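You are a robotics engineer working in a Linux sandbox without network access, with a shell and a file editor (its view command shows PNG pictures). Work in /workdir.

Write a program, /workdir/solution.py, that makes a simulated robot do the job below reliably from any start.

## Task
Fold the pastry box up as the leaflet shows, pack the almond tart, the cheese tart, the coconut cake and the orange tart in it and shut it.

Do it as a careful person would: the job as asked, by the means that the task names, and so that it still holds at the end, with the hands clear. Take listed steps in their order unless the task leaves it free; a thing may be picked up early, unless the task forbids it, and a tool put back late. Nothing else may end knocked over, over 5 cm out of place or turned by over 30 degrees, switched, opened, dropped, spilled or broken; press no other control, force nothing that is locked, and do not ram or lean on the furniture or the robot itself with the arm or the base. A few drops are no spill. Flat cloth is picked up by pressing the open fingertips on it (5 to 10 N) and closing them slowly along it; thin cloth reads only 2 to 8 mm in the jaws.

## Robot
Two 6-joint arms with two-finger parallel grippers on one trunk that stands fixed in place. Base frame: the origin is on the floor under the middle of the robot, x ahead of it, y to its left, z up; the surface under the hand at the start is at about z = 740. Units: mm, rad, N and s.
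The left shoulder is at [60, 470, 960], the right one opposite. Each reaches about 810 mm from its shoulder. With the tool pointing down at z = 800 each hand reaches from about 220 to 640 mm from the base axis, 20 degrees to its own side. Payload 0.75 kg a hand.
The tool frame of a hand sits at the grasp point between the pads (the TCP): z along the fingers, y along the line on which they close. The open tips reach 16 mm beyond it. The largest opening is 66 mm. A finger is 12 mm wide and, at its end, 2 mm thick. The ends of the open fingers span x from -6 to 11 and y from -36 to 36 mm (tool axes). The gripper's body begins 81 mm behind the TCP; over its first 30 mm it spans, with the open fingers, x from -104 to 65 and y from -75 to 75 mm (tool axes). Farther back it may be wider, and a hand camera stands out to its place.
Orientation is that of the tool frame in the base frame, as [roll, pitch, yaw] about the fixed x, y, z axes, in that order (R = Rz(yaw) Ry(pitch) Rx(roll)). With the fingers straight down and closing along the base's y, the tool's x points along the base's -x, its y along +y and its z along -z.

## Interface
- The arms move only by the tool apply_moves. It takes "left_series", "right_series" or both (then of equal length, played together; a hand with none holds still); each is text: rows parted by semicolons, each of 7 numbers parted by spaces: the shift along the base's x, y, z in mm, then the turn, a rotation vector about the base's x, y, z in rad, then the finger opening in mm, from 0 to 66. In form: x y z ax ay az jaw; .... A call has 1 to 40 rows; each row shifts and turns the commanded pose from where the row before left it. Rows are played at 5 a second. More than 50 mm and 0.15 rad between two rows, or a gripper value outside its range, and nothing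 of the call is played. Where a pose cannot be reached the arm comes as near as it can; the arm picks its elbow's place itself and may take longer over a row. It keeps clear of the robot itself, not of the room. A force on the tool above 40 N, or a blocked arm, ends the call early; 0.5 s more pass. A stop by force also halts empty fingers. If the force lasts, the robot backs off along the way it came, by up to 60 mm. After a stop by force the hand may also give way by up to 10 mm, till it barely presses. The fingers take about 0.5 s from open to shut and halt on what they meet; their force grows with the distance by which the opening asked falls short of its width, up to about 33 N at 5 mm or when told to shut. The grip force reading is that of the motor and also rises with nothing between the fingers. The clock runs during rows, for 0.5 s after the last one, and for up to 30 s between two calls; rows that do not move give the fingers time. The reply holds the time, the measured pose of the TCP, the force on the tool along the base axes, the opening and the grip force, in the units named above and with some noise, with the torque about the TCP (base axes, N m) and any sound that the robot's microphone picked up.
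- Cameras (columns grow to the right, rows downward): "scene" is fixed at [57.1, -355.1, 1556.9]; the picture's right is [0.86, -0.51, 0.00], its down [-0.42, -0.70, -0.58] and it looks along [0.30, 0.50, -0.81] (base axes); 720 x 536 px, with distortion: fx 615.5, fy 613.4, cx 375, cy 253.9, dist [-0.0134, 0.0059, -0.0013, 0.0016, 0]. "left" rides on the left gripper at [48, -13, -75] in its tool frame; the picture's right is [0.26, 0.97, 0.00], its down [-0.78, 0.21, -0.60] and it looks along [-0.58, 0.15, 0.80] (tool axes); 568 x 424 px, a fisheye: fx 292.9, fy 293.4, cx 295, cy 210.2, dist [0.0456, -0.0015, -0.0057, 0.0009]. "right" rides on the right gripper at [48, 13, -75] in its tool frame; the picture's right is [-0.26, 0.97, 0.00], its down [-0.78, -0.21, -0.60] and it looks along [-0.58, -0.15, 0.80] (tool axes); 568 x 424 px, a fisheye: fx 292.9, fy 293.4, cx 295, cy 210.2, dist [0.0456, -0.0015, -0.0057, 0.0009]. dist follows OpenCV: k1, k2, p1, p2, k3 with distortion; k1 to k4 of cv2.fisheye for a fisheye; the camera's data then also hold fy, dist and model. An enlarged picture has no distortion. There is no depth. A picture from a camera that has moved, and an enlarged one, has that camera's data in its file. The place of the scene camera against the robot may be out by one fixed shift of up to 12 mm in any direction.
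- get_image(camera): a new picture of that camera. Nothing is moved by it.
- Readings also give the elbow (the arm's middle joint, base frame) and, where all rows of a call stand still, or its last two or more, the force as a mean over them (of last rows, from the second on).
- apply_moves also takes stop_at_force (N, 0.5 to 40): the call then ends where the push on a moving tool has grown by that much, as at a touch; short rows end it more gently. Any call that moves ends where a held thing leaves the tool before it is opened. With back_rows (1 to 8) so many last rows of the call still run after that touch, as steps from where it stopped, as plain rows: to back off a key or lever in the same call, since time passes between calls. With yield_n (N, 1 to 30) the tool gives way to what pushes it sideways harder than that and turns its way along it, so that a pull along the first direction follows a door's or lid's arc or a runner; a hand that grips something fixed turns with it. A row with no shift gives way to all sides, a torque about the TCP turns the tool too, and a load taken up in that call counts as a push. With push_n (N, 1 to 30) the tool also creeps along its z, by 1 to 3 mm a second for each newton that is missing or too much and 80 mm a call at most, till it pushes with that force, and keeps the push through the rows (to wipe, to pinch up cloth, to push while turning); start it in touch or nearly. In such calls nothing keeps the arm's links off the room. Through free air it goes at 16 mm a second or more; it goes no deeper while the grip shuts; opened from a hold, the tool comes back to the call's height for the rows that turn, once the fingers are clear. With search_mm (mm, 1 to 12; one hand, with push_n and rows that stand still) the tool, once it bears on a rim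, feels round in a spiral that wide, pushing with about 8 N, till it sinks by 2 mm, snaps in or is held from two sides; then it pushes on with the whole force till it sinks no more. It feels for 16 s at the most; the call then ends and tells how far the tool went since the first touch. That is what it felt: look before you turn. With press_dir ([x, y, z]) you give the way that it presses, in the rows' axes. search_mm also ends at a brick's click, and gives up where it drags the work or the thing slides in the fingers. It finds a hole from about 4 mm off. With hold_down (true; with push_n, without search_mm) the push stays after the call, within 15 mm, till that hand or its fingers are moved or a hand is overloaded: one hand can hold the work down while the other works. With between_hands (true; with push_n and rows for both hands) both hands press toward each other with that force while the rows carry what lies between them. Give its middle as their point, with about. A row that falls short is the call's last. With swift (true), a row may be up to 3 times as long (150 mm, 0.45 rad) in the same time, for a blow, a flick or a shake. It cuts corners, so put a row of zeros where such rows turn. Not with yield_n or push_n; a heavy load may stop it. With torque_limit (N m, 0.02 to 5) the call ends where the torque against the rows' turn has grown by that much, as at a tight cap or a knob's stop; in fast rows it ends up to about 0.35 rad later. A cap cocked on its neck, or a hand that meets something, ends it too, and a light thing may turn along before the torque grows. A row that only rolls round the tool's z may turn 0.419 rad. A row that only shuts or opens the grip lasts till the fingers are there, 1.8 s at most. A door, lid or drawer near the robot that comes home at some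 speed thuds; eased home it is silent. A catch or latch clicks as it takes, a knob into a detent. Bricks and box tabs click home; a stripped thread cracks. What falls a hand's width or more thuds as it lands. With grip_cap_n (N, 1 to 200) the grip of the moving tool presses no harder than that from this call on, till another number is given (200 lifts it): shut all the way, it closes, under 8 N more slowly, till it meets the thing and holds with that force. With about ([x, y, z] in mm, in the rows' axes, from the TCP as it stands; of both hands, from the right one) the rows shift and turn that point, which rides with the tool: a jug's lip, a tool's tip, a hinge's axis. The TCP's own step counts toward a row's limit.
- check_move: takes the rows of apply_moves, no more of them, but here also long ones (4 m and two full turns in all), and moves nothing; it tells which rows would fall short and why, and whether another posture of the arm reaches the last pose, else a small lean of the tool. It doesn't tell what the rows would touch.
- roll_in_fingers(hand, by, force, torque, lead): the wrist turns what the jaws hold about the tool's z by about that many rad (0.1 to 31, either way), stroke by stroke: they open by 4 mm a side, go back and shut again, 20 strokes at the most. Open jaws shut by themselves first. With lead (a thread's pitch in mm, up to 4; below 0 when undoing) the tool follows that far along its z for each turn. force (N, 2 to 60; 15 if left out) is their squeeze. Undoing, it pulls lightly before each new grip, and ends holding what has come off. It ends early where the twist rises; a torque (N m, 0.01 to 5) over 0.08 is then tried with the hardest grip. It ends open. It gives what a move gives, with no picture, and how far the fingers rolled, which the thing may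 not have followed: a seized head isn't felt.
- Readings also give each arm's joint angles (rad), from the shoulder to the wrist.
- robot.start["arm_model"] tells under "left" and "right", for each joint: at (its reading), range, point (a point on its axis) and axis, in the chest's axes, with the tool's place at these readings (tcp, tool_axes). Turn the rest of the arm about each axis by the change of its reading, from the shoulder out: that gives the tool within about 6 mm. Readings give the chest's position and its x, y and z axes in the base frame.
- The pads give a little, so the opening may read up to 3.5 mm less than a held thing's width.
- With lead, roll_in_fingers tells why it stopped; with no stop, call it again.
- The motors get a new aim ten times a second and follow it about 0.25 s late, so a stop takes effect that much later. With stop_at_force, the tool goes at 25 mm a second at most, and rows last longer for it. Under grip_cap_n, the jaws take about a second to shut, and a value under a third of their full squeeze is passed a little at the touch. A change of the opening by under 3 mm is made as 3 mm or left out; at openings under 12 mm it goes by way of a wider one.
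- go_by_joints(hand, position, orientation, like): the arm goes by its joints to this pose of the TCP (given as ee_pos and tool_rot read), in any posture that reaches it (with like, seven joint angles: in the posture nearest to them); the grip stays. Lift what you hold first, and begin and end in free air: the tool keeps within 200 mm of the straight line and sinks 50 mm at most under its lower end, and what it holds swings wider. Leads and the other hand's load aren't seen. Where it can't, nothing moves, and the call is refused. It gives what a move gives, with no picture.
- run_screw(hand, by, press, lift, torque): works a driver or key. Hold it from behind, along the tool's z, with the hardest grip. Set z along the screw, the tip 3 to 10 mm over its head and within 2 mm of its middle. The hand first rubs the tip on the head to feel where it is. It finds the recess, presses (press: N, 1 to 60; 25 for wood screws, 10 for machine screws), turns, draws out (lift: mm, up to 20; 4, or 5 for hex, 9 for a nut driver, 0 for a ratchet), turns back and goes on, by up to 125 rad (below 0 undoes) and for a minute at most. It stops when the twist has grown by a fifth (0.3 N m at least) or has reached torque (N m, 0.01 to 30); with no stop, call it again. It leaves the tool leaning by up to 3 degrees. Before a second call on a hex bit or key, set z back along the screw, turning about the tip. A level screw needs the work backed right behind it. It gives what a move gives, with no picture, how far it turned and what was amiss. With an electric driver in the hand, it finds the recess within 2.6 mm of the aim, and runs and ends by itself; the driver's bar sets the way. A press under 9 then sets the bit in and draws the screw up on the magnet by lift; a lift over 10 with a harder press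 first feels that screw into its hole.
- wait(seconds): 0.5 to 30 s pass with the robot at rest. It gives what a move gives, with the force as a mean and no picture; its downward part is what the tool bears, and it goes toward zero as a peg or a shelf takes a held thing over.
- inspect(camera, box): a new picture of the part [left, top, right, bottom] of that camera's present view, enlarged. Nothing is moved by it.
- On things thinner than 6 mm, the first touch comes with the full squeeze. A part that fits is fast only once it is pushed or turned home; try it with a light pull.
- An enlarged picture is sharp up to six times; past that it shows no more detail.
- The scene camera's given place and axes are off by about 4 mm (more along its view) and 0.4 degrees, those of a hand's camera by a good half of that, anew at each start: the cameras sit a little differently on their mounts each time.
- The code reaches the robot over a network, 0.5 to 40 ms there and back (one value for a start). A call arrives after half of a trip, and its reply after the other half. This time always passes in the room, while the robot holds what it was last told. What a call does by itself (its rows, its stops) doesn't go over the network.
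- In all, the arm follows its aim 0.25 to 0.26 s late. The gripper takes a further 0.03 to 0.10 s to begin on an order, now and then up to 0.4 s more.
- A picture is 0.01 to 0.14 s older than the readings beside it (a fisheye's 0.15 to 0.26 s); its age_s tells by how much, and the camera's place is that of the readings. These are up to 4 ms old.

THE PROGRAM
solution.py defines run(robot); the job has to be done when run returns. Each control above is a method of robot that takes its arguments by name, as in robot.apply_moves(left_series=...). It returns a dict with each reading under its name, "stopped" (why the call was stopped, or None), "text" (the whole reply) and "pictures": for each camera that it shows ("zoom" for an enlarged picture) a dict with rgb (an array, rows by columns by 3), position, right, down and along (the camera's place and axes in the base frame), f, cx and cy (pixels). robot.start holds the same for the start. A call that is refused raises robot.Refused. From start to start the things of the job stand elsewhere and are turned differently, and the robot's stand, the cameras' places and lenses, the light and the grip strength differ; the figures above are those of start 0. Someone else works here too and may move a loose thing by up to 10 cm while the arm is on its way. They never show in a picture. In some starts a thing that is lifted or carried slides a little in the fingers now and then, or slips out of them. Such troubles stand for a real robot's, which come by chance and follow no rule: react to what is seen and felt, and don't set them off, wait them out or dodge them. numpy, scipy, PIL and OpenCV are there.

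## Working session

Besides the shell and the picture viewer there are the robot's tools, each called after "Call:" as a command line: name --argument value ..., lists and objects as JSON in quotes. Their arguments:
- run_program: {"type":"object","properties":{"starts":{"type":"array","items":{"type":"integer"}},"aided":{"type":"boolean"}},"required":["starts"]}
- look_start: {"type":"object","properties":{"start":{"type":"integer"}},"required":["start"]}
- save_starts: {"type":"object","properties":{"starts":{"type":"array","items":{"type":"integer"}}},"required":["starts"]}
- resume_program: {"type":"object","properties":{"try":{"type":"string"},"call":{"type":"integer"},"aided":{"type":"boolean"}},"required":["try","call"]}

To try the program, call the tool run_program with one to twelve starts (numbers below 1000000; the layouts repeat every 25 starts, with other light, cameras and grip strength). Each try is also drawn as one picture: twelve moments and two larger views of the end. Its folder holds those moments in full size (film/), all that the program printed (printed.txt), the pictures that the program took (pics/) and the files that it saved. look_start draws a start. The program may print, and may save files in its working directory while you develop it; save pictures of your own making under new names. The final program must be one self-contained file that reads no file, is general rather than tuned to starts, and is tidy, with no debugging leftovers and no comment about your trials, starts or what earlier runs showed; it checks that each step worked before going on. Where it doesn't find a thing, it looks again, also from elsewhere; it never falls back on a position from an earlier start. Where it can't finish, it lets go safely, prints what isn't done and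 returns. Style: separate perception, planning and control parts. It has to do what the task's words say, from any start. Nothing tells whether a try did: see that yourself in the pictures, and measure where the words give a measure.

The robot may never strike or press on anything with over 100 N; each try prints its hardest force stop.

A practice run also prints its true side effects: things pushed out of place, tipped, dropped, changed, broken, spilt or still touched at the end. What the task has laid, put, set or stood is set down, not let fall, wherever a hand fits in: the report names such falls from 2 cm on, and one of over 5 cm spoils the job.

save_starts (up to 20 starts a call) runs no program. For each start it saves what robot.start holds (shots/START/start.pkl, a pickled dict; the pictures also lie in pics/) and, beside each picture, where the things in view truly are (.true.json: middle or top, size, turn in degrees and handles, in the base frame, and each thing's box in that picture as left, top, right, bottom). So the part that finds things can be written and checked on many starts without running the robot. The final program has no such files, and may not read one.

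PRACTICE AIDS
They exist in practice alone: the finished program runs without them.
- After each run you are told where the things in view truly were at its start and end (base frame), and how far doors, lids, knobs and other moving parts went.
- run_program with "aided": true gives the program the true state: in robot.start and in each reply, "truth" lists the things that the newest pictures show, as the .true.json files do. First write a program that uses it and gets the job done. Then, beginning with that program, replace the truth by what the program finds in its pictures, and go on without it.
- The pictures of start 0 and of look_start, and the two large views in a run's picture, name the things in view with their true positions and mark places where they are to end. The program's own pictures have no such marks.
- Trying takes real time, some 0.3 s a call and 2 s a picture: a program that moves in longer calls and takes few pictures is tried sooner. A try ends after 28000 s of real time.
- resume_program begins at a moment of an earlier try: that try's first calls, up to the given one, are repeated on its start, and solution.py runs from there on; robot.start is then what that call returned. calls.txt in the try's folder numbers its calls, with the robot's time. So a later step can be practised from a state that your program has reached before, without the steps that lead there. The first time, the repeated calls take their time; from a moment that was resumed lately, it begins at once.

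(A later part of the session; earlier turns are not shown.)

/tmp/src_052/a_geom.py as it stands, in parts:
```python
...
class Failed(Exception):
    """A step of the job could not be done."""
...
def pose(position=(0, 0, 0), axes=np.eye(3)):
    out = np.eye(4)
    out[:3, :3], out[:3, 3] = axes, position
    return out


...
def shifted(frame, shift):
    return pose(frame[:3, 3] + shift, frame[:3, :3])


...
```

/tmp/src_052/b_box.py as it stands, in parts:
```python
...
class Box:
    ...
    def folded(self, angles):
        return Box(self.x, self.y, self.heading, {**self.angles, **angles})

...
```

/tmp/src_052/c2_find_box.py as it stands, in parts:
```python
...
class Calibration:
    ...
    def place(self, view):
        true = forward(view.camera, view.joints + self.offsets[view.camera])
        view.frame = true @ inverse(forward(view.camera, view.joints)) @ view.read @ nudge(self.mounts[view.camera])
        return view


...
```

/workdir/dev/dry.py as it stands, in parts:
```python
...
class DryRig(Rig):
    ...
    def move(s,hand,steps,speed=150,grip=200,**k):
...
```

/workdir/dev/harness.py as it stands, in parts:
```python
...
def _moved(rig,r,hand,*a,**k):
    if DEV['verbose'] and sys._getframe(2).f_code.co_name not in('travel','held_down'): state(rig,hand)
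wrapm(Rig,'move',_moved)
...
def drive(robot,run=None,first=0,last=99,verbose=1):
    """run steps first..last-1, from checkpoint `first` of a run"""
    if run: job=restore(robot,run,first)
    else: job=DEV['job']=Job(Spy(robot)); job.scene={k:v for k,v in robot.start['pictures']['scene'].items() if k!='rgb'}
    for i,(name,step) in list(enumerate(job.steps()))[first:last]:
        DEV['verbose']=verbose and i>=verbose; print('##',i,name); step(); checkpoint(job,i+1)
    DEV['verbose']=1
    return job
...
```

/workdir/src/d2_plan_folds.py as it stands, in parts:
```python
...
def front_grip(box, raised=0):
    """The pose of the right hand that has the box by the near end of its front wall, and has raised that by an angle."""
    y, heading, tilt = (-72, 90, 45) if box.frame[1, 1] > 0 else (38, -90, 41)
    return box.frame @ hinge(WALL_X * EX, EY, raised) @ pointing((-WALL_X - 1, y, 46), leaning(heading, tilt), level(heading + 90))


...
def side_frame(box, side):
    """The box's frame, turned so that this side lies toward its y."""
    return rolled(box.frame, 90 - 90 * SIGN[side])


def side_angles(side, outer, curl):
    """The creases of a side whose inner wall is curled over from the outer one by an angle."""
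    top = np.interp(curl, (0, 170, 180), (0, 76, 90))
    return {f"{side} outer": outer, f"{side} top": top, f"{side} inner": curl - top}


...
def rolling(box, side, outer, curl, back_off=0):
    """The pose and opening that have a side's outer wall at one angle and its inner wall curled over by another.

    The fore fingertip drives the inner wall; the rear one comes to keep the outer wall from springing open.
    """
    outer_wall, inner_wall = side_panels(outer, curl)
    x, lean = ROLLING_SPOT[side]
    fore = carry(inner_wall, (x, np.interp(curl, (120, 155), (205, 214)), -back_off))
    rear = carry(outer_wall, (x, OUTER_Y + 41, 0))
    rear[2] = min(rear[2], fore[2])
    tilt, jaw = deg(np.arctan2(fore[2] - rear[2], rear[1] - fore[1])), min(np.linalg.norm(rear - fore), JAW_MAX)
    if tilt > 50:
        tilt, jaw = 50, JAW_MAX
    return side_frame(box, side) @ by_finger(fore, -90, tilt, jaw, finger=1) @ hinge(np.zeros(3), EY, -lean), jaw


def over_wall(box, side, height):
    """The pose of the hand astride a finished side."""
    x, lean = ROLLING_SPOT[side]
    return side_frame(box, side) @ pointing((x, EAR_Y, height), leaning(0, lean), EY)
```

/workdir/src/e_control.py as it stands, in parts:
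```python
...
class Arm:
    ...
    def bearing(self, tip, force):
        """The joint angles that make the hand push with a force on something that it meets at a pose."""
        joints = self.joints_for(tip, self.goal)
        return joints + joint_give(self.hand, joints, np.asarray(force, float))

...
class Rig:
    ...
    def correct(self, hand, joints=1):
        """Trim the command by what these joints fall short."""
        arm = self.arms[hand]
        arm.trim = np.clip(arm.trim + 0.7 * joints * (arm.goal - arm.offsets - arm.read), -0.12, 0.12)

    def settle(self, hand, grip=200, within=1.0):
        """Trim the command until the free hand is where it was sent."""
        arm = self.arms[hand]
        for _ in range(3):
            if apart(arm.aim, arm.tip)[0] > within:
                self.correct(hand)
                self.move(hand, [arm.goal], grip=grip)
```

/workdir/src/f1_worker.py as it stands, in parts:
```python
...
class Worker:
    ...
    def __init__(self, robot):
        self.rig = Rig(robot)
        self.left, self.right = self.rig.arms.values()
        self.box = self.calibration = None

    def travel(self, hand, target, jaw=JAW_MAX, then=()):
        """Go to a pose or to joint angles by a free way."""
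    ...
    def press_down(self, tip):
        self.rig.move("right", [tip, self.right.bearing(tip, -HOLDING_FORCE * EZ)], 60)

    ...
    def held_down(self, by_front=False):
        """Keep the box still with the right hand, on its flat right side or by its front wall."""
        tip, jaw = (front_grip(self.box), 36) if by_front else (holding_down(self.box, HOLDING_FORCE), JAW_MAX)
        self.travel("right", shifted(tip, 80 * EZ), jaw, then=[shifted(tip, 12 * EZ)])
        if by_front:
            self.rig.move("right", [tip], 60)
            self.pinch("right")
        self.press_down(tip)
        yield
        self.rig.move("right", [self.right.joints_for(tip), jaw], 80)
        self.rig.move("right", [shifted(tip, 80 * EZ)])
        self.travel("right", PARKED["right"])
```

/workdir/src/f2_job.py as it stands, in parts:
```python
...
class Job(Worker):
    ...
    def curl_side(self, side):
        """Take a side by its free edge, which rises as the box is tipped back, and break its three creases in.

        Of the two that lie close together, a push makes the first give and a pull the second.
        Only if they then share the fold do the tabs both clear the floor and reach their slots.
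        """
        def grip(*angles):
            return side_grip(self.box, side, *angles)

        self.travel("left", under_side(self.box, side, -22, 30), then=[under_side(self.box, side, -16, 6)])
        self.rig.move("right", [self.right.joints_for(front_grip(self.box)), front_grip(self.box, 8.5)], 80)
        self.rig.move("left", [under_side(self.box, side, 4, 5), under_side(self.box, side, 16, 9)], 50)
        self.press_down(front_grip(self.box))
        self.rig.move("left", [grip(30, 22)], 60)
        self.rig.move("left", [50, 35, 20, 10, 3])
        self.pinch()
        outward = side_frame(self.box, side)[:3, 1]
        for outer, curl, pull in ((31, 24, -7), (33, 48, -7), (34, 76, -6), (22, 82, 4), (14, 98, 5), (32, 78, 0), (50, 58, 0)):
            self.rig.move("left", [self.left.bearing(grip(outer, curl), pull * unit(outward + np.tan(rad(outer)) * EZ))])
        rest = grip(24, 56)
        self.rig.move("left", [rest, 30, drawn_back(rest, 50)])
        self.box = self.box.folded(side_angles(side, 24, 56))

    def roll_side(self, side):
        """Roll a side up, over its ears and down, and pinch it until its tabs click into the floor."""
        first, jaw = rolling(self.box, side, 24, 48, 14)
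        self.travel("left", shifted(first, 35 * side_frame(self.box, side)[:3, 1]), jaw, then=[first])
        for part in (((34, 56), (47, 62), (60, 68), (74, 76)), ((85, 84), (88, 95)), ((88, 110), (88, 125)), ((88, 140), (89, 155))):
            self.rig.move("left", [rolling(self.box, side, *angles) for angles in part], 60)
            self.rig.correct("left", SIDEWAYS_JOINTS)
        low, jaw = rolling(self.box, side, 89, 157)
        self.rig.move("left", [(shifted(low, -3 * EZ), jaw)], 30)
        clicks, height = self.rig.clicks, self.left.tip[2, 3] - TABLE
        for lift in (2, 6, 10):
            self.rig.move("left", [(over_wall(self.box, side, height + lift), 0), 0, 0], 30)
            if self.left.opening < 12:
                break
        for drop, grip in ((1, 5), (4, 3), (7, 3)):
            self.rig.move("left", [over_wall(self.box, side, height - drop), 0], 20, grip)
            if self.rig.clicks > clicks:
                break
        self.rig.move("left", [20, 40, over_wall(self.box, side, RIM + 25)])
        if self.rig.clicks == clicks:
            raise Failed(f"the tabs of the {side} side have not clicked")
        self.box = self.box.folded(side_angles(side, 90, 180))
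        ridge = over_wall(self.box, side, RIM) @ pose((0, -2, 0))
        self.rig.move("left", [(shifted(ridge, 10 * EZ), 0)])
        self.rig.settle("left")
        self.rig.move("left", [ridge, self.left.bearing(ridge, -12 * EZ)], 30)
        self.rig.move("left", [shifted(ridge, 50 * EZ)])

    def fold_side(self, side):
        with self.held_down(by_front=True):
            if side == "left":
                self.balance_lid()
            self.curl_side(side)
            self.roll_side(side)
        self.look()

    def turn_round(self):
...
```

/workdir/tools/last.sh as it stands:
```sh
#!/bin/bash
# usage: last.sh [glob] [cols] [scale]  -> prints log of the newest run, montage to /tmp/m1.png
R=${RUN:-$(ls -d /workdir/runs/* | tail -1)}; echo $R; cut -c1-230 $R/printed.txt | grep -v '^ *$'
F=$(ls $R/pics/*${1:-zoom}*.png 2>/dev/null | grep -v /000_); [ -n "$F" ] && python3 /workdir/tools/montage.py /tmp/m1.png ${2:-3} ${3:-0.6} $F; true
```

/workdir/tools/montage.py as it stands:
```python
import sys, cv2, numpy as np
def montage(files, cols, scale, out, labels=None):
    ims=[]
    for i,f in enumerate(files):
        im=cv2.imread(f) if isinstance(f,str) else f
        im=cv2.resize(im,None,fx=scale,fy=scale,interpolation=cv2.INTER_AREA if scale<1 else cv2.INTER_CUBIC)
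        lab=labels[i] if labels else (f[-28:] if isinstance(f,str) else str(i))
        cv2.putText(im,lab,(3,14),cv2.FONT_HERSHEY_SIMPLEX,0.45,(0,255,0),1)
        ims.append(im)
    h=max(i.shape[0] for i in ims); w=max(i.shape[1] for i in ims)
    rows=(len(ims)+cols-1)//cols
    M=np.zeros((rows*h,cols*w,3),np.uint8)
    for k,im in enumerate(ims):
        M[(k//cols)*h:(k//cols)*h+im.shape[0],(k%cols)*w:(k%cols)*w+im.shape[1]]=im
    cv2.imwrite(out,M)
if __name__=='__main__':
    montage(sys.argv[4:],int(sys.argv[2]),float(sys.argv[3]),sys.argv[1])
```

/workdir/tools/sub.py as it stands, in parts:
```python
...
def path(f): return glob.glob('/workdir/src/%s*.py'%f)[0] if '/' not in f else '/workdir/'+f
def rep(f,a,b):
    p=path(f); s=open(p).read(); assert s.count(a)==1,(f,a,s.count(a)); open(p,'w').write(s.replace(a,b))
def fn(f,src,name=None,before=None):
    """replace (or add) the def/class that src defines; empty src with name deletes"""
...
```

Call:
resume_program --try "054_start3" --call 291 --aided true

```text
start 3: the program ran to its end; ended at 646 s after 23 calls; force stops 1, the hardest at 44 N; side effects: pastry box front is still touched; pastry box right inner is still touched; picture: runs/057_start3/film.png
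truly, at the start (base frame, mm): pastry box middle [356.0, 138.0, 741.0], turned -75.0 degrees; almond tart middle [341.0, -297.0, 755.0], turned 82.0 degrees; pastry box inside top [360.0, 139.0, 743.0], turned -75.0 degrees; cheese tart middle [430.0, -310.0, 755.0], turned 122.0 degrees; coconut cake middle [355.0, -198.0, 755.0], turned 162.0 degrees; orange tart middle [444.0, -211.0, 755.0], turned -158.0 degrees; small baking tray middle [392.0, -254.0, 745.0], turned -8.0 degrees; red staff t-shirt middle [438.0, -487.0, 784.0], its own corners (two of the hem, then the upper outer ends) [[429.0, -393.0, 744.0], [457.0, -497.0, 742.0], [308.0, -406.0, 752.0], [497.0, -417.0, 741.0]], the middle of its top edge [405.0, -598.0, 745.0], 12% lying open; pastry box right front ear middle [293.0, -3.0, 741.0], turned to -0.0 degrees (shut 90.0, open 0.0); pastry box front wall middle [262.0, 113.0, 741.0], turned to 0.0 degrees (shut 90.0, open 0.0); pastry box right outer wall middle [387.0, 18.0, 741.0], turned to 0.0 degrees (shut 90.0, open 0.0); pastry box right wall top middle [396.0, -15.0, 741.0], turned to 0.0 degrees (shut 90.0, open 0.0); pastry box right inner wall middle [404.0, -47.0, 741.0], turned to 0.0 degrees (shut 90.0, open 0.0); pastry box right back ear middle [479.0, 46.0, 741.0], turned to 0.0 degrees (shut 90.0, open 0.0); pastry box left front ear middle [233.0, 229.0, 741.0], turned to -0.0 degrees (shut 90.0, open 0.0); pastry box back wall middle [450.0, 162.0, 741.0], turned to -0.0 degrees (shut 90.0, open 0.0)
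truly, at the end (base frame, mm): pastry box middle [361.0, 192.0, 742.0], turned 74.0 degrees; almond tart middle [341.0, -297.0, 755.0], turned 82.0 degrees; pastry box inside top [357.0, 193.0, 743.0], turned 74.0 degrees; cheese tart middle [430.0, -310.0, 755.0], turned 122.0 degrees; orange tart middle [444.0, -211.0, 755.0], turned -158.0 degrees; pastry box right wall top middle [386.0, 278.0, 804.0], turned to 71.6 degrees (shut 90.0, open 0.0); pastry box right inner wall middle [377.0, 247.0, 803.0], turned to 21.9 degrees (shut 90.0, open 0.0); pastry box right outer wall middle [387.0, 282.0, 772.0], turned to 90.4 degrees (shut 90.0, open 0.0); pastry box front wall middle [424.0, 174.0, 772.0], turned to 91.3 degrees (shut 90.0, open 0.0); pastry box right front ear middle [421.0, 269.0, 770.0], turned to 90.0 degrees (shut 90.0, open 0.0); pastry box right back ear middle [350.0, 289.0, 771.0], turned to 90.0 degrees (shut 90.0, open 0.0); pastry box left wall top middle [336.0, 106.0, 802.0], turned to 93.6 degrees (shut 90.0, open 0.0); pastry box left outer wall middle [335.0, 102.0, 772.0], turned to 89.6 degrees (shut 90.0, open 0.0); pastry box right lid wing middle [328.0, 311.0, 869.0], turned to -1.4 degrees (shut 90.0, open 0.0); pastry box lid middle [300.0, 210.0, 867.0], turned to 4.3 degrees (shut 90.0, open 0.0); pastry box back wall middle [297.0, 211.0, 772.0], turned to 88.9 degrees (shut 90.0, open 0.0)
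truly, parts that move: pastry box right front ear turns from 90 (shut) to 0 (open) degrees: -0 at the start, -0 to 91 on the way, 90 at the end; pastry box front wall turns from 90 (shut) to 0 (open) degrees: 0 at the start, 0 to 91.3 on the way, 91.3 at the end; pastry box right outer wall turns from 90 (shut) to 0 (open) degrees: 0 at the start, 0 to 90.4 on the way, 90.4 at the end; pastry box right wall top turns from 90 (shut) to 0 (open) degrees: 0 at the start, -0.2 to 75.4 on the way, 71.6 at the end; pastry box right inner wall turns from 90 (shut) to 0 (open) degrees: 0 at the start, 0 to 29.6 on the way, 21.9 at the end; pastry box right back ear turns from 90 (shut) to 0 (open) degrees: 0 at the start, 0 to 91 on the way, 90 at the end; pastry box left front ear turns from 90 (shut) to 0 (open) degrees: -0 at the start, -0 to -0 on the way, -0 at the end; pastry box back wall turns from 90 (shut) to 0 (open) degrees: -0 at the start, -0 to 88.9 on the way, 88.9 at the end
```

```bash
cd /workdir; tools/last.sh '' 3 0.7
```

```text
/workdir/runs/057_start3
  294 r [-66 41 45] e[1 3 -1] F15 j2.4 box=(361,200,742,163,0) F=90.7 B=88.8 lid=4.3 LF=89.6 RF=88.2 LB=89.6 RB=85.4 Lo=89.6 Lt=93.6 Li=85.7 Rw=-1.4
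  295 r [-67 42 45] e[-4 -25 53] F24 j2.5 
== ck a call 295 t 612.1
  297 r [-56 37 64] e[3 -1 -1] F28 j2.4 box=(360,206,755,163,9)
  298 l [-20 -181 27] e[2 -4 -1] F15 j65.8 box=(362,204,754,164,9) Ro=2.2
  299 r [-70 44 42] e[-7 -23 51] F22 j2.5 box=(363,197,742,164,0) Ro=7.0 Rt=3.7 Ri=3.2
  300 l [-19 -170 57] e[3 -1 -3] F14 j65.8 Ro=16.1 Rt=7.8 Ri=6.9
  301 l [-19 -170 59] e[3 -0 -1] F9 j3.3 Ro=29.1 Rt=10.4 Ri=9.5
  302 l [-19 -170 59] e[3 -0 -0] F6 j1.9 Ri=11.1
  303 l [-21 -164 65] e[1 -24 2] F14 j1.9 Ro=32.8
  304 l [-20 -143 74] e[-2 -24 5] F14 j2.7 box=(362,195,741,164,0) Ro=34.6 Rt=38.3
  305 l [-13 -122 66] e[1 -17 3] F14 j2.7 box=(359,190,741,166,0) Ro=29.3 Rt=75.4 Ri=7.6
  306 l [-20 -141 59] e[6 28 -3] F23 j3.6 box=(362,191,742,164,0) Ro=18.9 Rt=63.3 Ri=14.6
  307 l [-25 -144 53] e[2 29 -2] F11 j4.6 box=(363,194,742,163,0) Ro=11.3 Rt=60.5 Ri=29.6
  308 l [-20 -132 67] e[2 5 -1] F10 j2.2 box=(361,193,742,164,0) Ro=27.6 Rt=56.8 Ri=22.0
  309 l [-20 -122 80] e[2 2 -3] F12 j2.1 Ro=42.0 Rt=47.0 Ri=17.0
  310 l [-19 -169 108] e[3 -2 -2] F8 j30.1 Ro=16.7 Rt=36.0 Ri=11.4
  312 l [-10 -109 66] e[-2 -23 5] F15 j57.1 Ro=45.6 Rt=70.9 Ri=20.6
  313 l [-11 -61 67] e[-3 11 19] F25 j49.6 RF=91.0 RB=91.0 Ro=90.4 Rt=60.3 Ri=17.6
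  call 314 NOTE stopped in row 5 (left hand): the force on the tool passed its limit at 44 N (the readings []
Traceback (most recent call last):
  File "solution.py", line 13, in run
    self.rig.move("left", [rolling(self.box, side, *angles) for angles in part], 60)
  File "/workdir/src/e_control.py", line 160, in move
    raise Stopped(f"a move ended early: {stopped}")
harness.Stopped: a move ended early: stopped in row 5 (left hand): the force on the tool passed its limit at 44 N (the readings are from after the stop); the commanded pose is now the measured one
```

```bash
cd /workdir
cat > /tmp/e.py <<'E'
from sub import *
rep('d2','np.interp(curl, (120, 155), (205, 214))','np.interp(curl, (80, 115, 155), (196, 204, 213))')
rep('d2','OUTER_Y + 41','OUTER_Y + 33')
rep('f1','''        self.press_down(tip)
        yield''','''        self.held_at = self.right.tip[:2, 3] - self.box.place[:2]
        self.press_down(tip)
        yield''')
rep('f1','self.box = self.calibration = None','self.box = self.calibration = self.held_at = None')
fn('f1','''
    def follow_holder(self):
        """Shift the box by as much as the hand that holds it has given way."""
        self.box = self.box.at(*self.right.tip[:2, 3] - self.held_at, self.box.heading)
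''',before='held_down')
rep('f2','''        self.press_down(front_grip(self.box))
''','''        self.press_down(front_grip(self.box))
        self.follow_holder()
''')
rep('f2','''(22, 82, 4), (14, 98, 5), (32, 78, 0), (50, 58, 0)):''','''(20, 88, 4), (12, 108, 5), (32, 80, 0), (56, 58, 0)):''')
rep('f2','''np.tan(rad(outer)) * EZ))])
''','''np.tan(rad(outer)) * EZ))])
            self.follow_holder()
''')
fn('f2','''
    def roll_side(self, side):
        """Roll a side up, over its ears and down until its tabs meet the floor."""
        self.follow_holder()
        first, jaw = rolling(self.box, side, 22, 50, 14)
        self.travel("left", shifted(first, 35 * side_frame(self.box, side)[:3, 1]), jaw, then=[first])
        for part in (((34, 60), (47, 66), (60, 72)), ((74, 80), (85, 90)), ((88, 104), (88, 120)), ((88, 140), (89, 160))):
            self.rig.move("left", [rolling(self.box, side, *angles) for angles in part], 60)
            self.rig.correct("left", SIDEWAYS_JOINTS)
            self.follow_holder()
''')
fn('f2','''
    def lock_side(self, side):
        """Pinch a rolled side and ease the grip, so that its tabs click into the floor; then press it home."""
        clicks, height = self.rig.clicks, self.left.tip[2, 3] - TABLE
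        for lift in (2, 6, 10):
            self.rig.move("left", [(over_wall(self.box, side, height + lift), 0), 0, 0], 30)
            if self.left.opening < 12:
                break
        for drop, grip in ((1, 5), (4, 3), (7, 3)):
            self.rig.move("left", [over_wall(self.box, side, height - drop), 0], 20, grip)
            if self.rig.clicks > clicks:
                break
        self.rig.move("left", [20, 40, over_wall(self.box, side, RIM + 25)])
        if self.rig.clicks == clicks:
            raise Failed(f"the tabs of the {side} side have not clicked")
        self.box = self.box.folded(side_angles(side, 90, 180))
        self.follow_holder()
        ridge = over_wall(self.box, side, RIM) @ pose((0, -2, 0))
        self.rig.move("left", [(shifted(ridge, 10 * EZ), 0)])
        self.rig.settle("left")
        self.rig.move("left", [ridge, self.left.bearing(ridge, -12 * EZ)], 30)
        self.rig.move("left", [shifted(ridge, 50 * EZ)])
''',before='fold_side')
rep('f2','''            self.roll_side(side)
''','''            self.roll_side(side)
            self.lock_side(side)
''')
E
tools/py /tmp/e.py; tools/py dev/dry.py 99 3 | cut -c1-150 | grep -v ARMS
cat > solution.py <<'E'
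import sys; sys.path.insert(0,'/workdir/dev')
from harness import *
@guarded
def run(robot):
    job=drive(robot,'054',11)
E
```

```text
layout 3
t 514.1999999999999
```

Call:
resume_program --try "054_start3" --call 291 --aided true

```text
start 3: the program ran to its end; ended at 672 s after 43 calls; force stops 0; side effects: none; picture: runs/058_start3/film.png
truly, at the start (base frame, mm): pastry box middle [356.0, 138.0, 741.0], turned -75.0 degrees; almond tart middle [341.0, -297.0, 755.0], turned 82.0 degrees; pastry box inside top [360.0, 139.0, 743.0], turned -75.0 degrees; cheese tart middle [430.0, -310.0, 755.0], turned 122.0 degrees; coconut cake middle [355.0, -198.0, 755.0], turned 162.0 degrees; orange tart middle [444.0, -211.0, 755.0], turned -158.0 degrees; small baking tray middle [392.0, -254.0, 745.0], turned -8.0 degrees; red staff t-shirt middle [438.0, -487.0, 784.0], its own corners (two of the hem, then the upper outer ends) [[429.0, -393.0, 744.0], [457.0, -497.0, 742.0], [308.0, -406.0, 752.0], [497.0, -417.0, 741.0]], the middle of its top edge [405.0, -598.0, 745.0], 12% lying open; pastry box right front ear middle [293.0, -3.0, 741.0], turned to -0.0 degrees (shut 90.0, open 0.0); pastry box front wall middle [262.0, 113.0, 741.0], turned to 0.0 degrees (shut 90.0, open 0.0); pastry box right outer wall middle [387.0, 18.0, 741.0], turned to 0.0 degrees (shut 90.0, open 0.0); pastry box right wall top middle [396.0, -15.0, 741.0], turned to 0.0 degrees (shut 90.0, open 0.0); pastry box right inner wall middle [404.0, -47.0, 741.0], turned to 0.0 degrees (shut 90.0, open 0.0); pastry box right back ear middle [479.0, 46.0, 741.0], turned to 0.0 degrees (shut 90.0, open 0.0); pastry box left front ear middle [233.0,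 229.0, 741.0], turned to -0.0 degrees (shut 90.0, open 0.0); pastry box back wall middle [450.0, 162.0, 741.0], turned to -0.0 degrees (shut 90.0, open 0.0)
truly, at the end (base frame, mm): pastry box middle [365.0, 203.0, 741.0], turned 74.0 degrees; almond tart middle [341.0, -297.0, 755.0], turned 82.0 degrees; pastry box inside top [361.0, 204.0, 743.0], turned 74.0 degrees; cheese tart middle [430.0, -310.0, 755.0], turned 122.0 degrees; coconut cake middle [355.0, -198.0, 755.0], turned 162.0 degrees; orange tart middle [444.0, -211.0, 755.0], turned -158.0 degrees; pastry box right lid wing middle [333.0, 321.0, 869.0], turned to -1.3 degrees (shut 90.0, open 0.0); pastry box tuck flap middle [310.0, 218.0, 959.0], turned to -0.8 degrees (shut 90.0, open 0.0); pastry box lid middle [305.0, 220.0, 867.0], turned to 4.4 degrees (shut 90.0, open 0.0); pastry box right wall top middle [390.0, 290.0, 803.0], turned to 80.0 degrees (shut 90.0, open 0.0); pastry box right back ear middle [354.0, 300.0, 771.0], turned to 89.6 degrees (shut 90.0, open 0.0); pastry box back wall middle [301.0, 221.0, 772.0], turned to 89.5 degrees (shut 90.0, open 0.0); pastry box left lid wing middle [276.0, 119.0, 869.0], turned to -0.0 degrees (shut 90.0, open 0.0); pastry box right inner wall middle [389.0, 286.0, 774.0], turned to 99.2 degrees (shut 90.0, open 0.0); pastry box right outer wall middle [391.0, 293.0, 772.0], turned to 89.6 degrees (shut 90.0, open 0.0); pastry box left wall top middle [341.0, 116.0, 802.0], turned to 93.6 degrees (shut 90.0, open 0.0)
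truly, parts that move: pastry box right front ear turns from 90 (shut) to 0 (open) degrees: -0 at the start, -0 to 90 on the way, 89.6 at the end; pastry box front wall turns from 90 (shut) to 0 (open) degrees: 0 at the start, 0 to 91.3 on the way, 90.6 at the end; pastry box right outer wall turns from 90 (shut) to 0 (open) degrees: 0 at the start, 0 to 90.4 on the way, 89.6 at the end; pastry box right wall top turns from 90 (shut) to 0 (open) degrees: 0 at the start, -0.2 to 98.7 on the way, 80 at the end; pastry box right inner wall turns from 90 (shut) to 0 (open) degrees: 0 at the start, 0 to 110.1 on the way, 99.2 at the end; pastry box right back ear turns from 90 (shut) to 0 (open) degrees: 0 at the start, 0 to 90 on the way, 89.6 at the end; pastry box left front ear turns from 90 (shut) to 0 (open) degrees: -0 at the start, -0 to -0 on the way, -0 at the end; pastry box back wall turns from 90 (shut) to 0 (open) degrees: -0 at the start, -0 to 89.5 on the way, 89.5 at the end
```

```bash
cd /workdir; tools/last.sh '' 3 0.7
```

```text
/workdir/runs/058_start3
## 11 folding the right side
  294 r [-68 40 46] e[-0 2 -0] F10 j2.5 box=(362,200,742,163,0) F=90.7 B=88.9 lid=4.4 LF=89.6 RF=88.2 LB=89.6 RB=85.4 Lo=89.6 Lt=93.6 Li=85.7 Rw=-1.4
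  295 r [-67 42 45] e[-4 -25 53] F23 j2.5 box=(361,198,742,163,0)
  297 r [-58 37 64] e[1 -1 -1] F28 j2.5 box=(360,205,753,164,8)
  298 l [-20 -184 27] e[2 -7 -2] F15 j66.0 box=(362,202,753,164,8) Ro=1.6
  299 r [-70 42 44] e[-7 -25 53] F27 j2.5 box=(363,197,742,164,0) Ro=7.2 Rt=3.6 Ri=3.1
  300 l [-19 -172 56] e[3 -2 -3] F10 j65.8 Ro=15.7 Rt=8.3 Ri=7.4
  301 l [-21 -172 59] e[1 -3 -1] F8 j4.0 Ro=30.0 Rt=9.6
  302 l [-21 -171 60] e[1 -2 0] F4 j2.1 Ri=10.8
  303 l [-22 -166 65] e[-1 -26 3] F16 j1.9 Ro=34.3 Rt=11.1 Ri=9.3
  304 l [-22 -145 75] e[-3 -26 6] F15 j2.9 Ro=35.9 Rt=38.2
  305 l [-15 -124 66] e[-2 -19 3] F15 j2.9 box=(358,190,741,167,0) Ro=29.8 Rt=76.5 Ri=6.6
  306 l [-21 -144 59] e[5 24 -2] F11 j3.1 box=(361,191,742,165,0) Ro=19.1 Rt=68.6 Ri=14.3
  307 l [-24 -143 49] e[4 26 -2] F10 j3.6 box=(363,192,742,164,0) Ro=11.8 Rt=63.2 Ri=37.6
  308 l [-21 -135 67] e[1 2 -1] F16 j2.1 box=(361,192,742,164,0) Ro=28.7 Rt=55.7 Ri=25.7
  309 l [-21 -117 83] e[1 -1 -3] F10 j1.9 Ro=49.7 Rt=44.9 Ri=18.7
  310 l [-19 -170 108] e[3 -3 -2] F8 j30.1 Ro=20.7 Rt=36.7 Ri=15.7
  312 l [-7 -127 62] e[1 -5 -1] F14 j65.8 Ro=45.0 Rt=58.8 Ri=23.3
  313 l [-8 -80 55] e[0 -2 2] F12 j55.4 RB=88.7 Ro=78.8 Rt=61.9 Ri=26.0
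  314 l [-6 -70 44] e[2 3 3] F5 j46.9 RF=90.0 RB=90.0 Ro=90.4 Rt=79.9 Ri=29.9
  315 l [-6 -80 18] e[2 1 2] F8 j28.5 Rt=98.7 Ri=59.9
  316 l [-5 -87 21] e[3 3 0] F16 j8.5 Rt=70.0 Ri=110.1
  317 l [-5 -88 20] e[3 2 2] F10 j9.3 Rt=75.2 Ri=105.0
  call 318 NOTE None ['heard: click, click']
  318 l [-5 -87 17] e[3 3 2] F8 j9.9 Rt=80.2 Ri=100.2
  319 l [-6 -93 90] e[2 -3 1] F8 j39.8 
  320 l [-5 -91 74] e[3 -3 -0] F6 j0.0 
  321 l [-3 -91 70] e[5 -3 -4] F10 j0.0 
  322 l [-5 -88 72] e[3 0 -2] F10 j0.0 
  323 l [-8 -87 74] e[-0 1 -0] F10 j0.0 
  324 l [-9 -86 63] e[-8 3 8] F16 j0.0 
  325 l [-12 -84 116] e[-4 4 2] F7 j0.0 
  334 LOOK 0.81 [363.7 200.9 164.5] [365. 203. 164.] F=89 B=87(90) lid=8(4) LF=87(90) RF=65(90) LB=91(90) RB=84(90) Lo=86(90) Lt=84(94) Li=95(86) Ro=90 Rt=89(80) Ri=90(99) 0.4s
== ck 12 call 334 t 672.2
```

```bash
cd /workdir; ls; wc -l src/*.py dev/*.py
```

```text
dev
pics
runs
shots
solution.py
src
start0
tools
  177 src/a_geom.py
   87 src/b_box.py
  177 src/c1_views.py
  169 src/c2_find_box.py
  100 src/d1_plan.py
  178 src/d2_plan_folds.py
  175 src/e_control.py
  102 src/f1_worker.py
  233 src/f2_job.py
   12 dev/caldata.py
   24 dev/calfit.py
   44 dev/clear.py
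   42 dev/dry.py
   21 dev/e1.py
   58 dev/flatfit.py
   85 dev/harness.py
   15 dev/lay.py
   73 dev/lib0.py
   55 dev/ops.py
 1827 total
```

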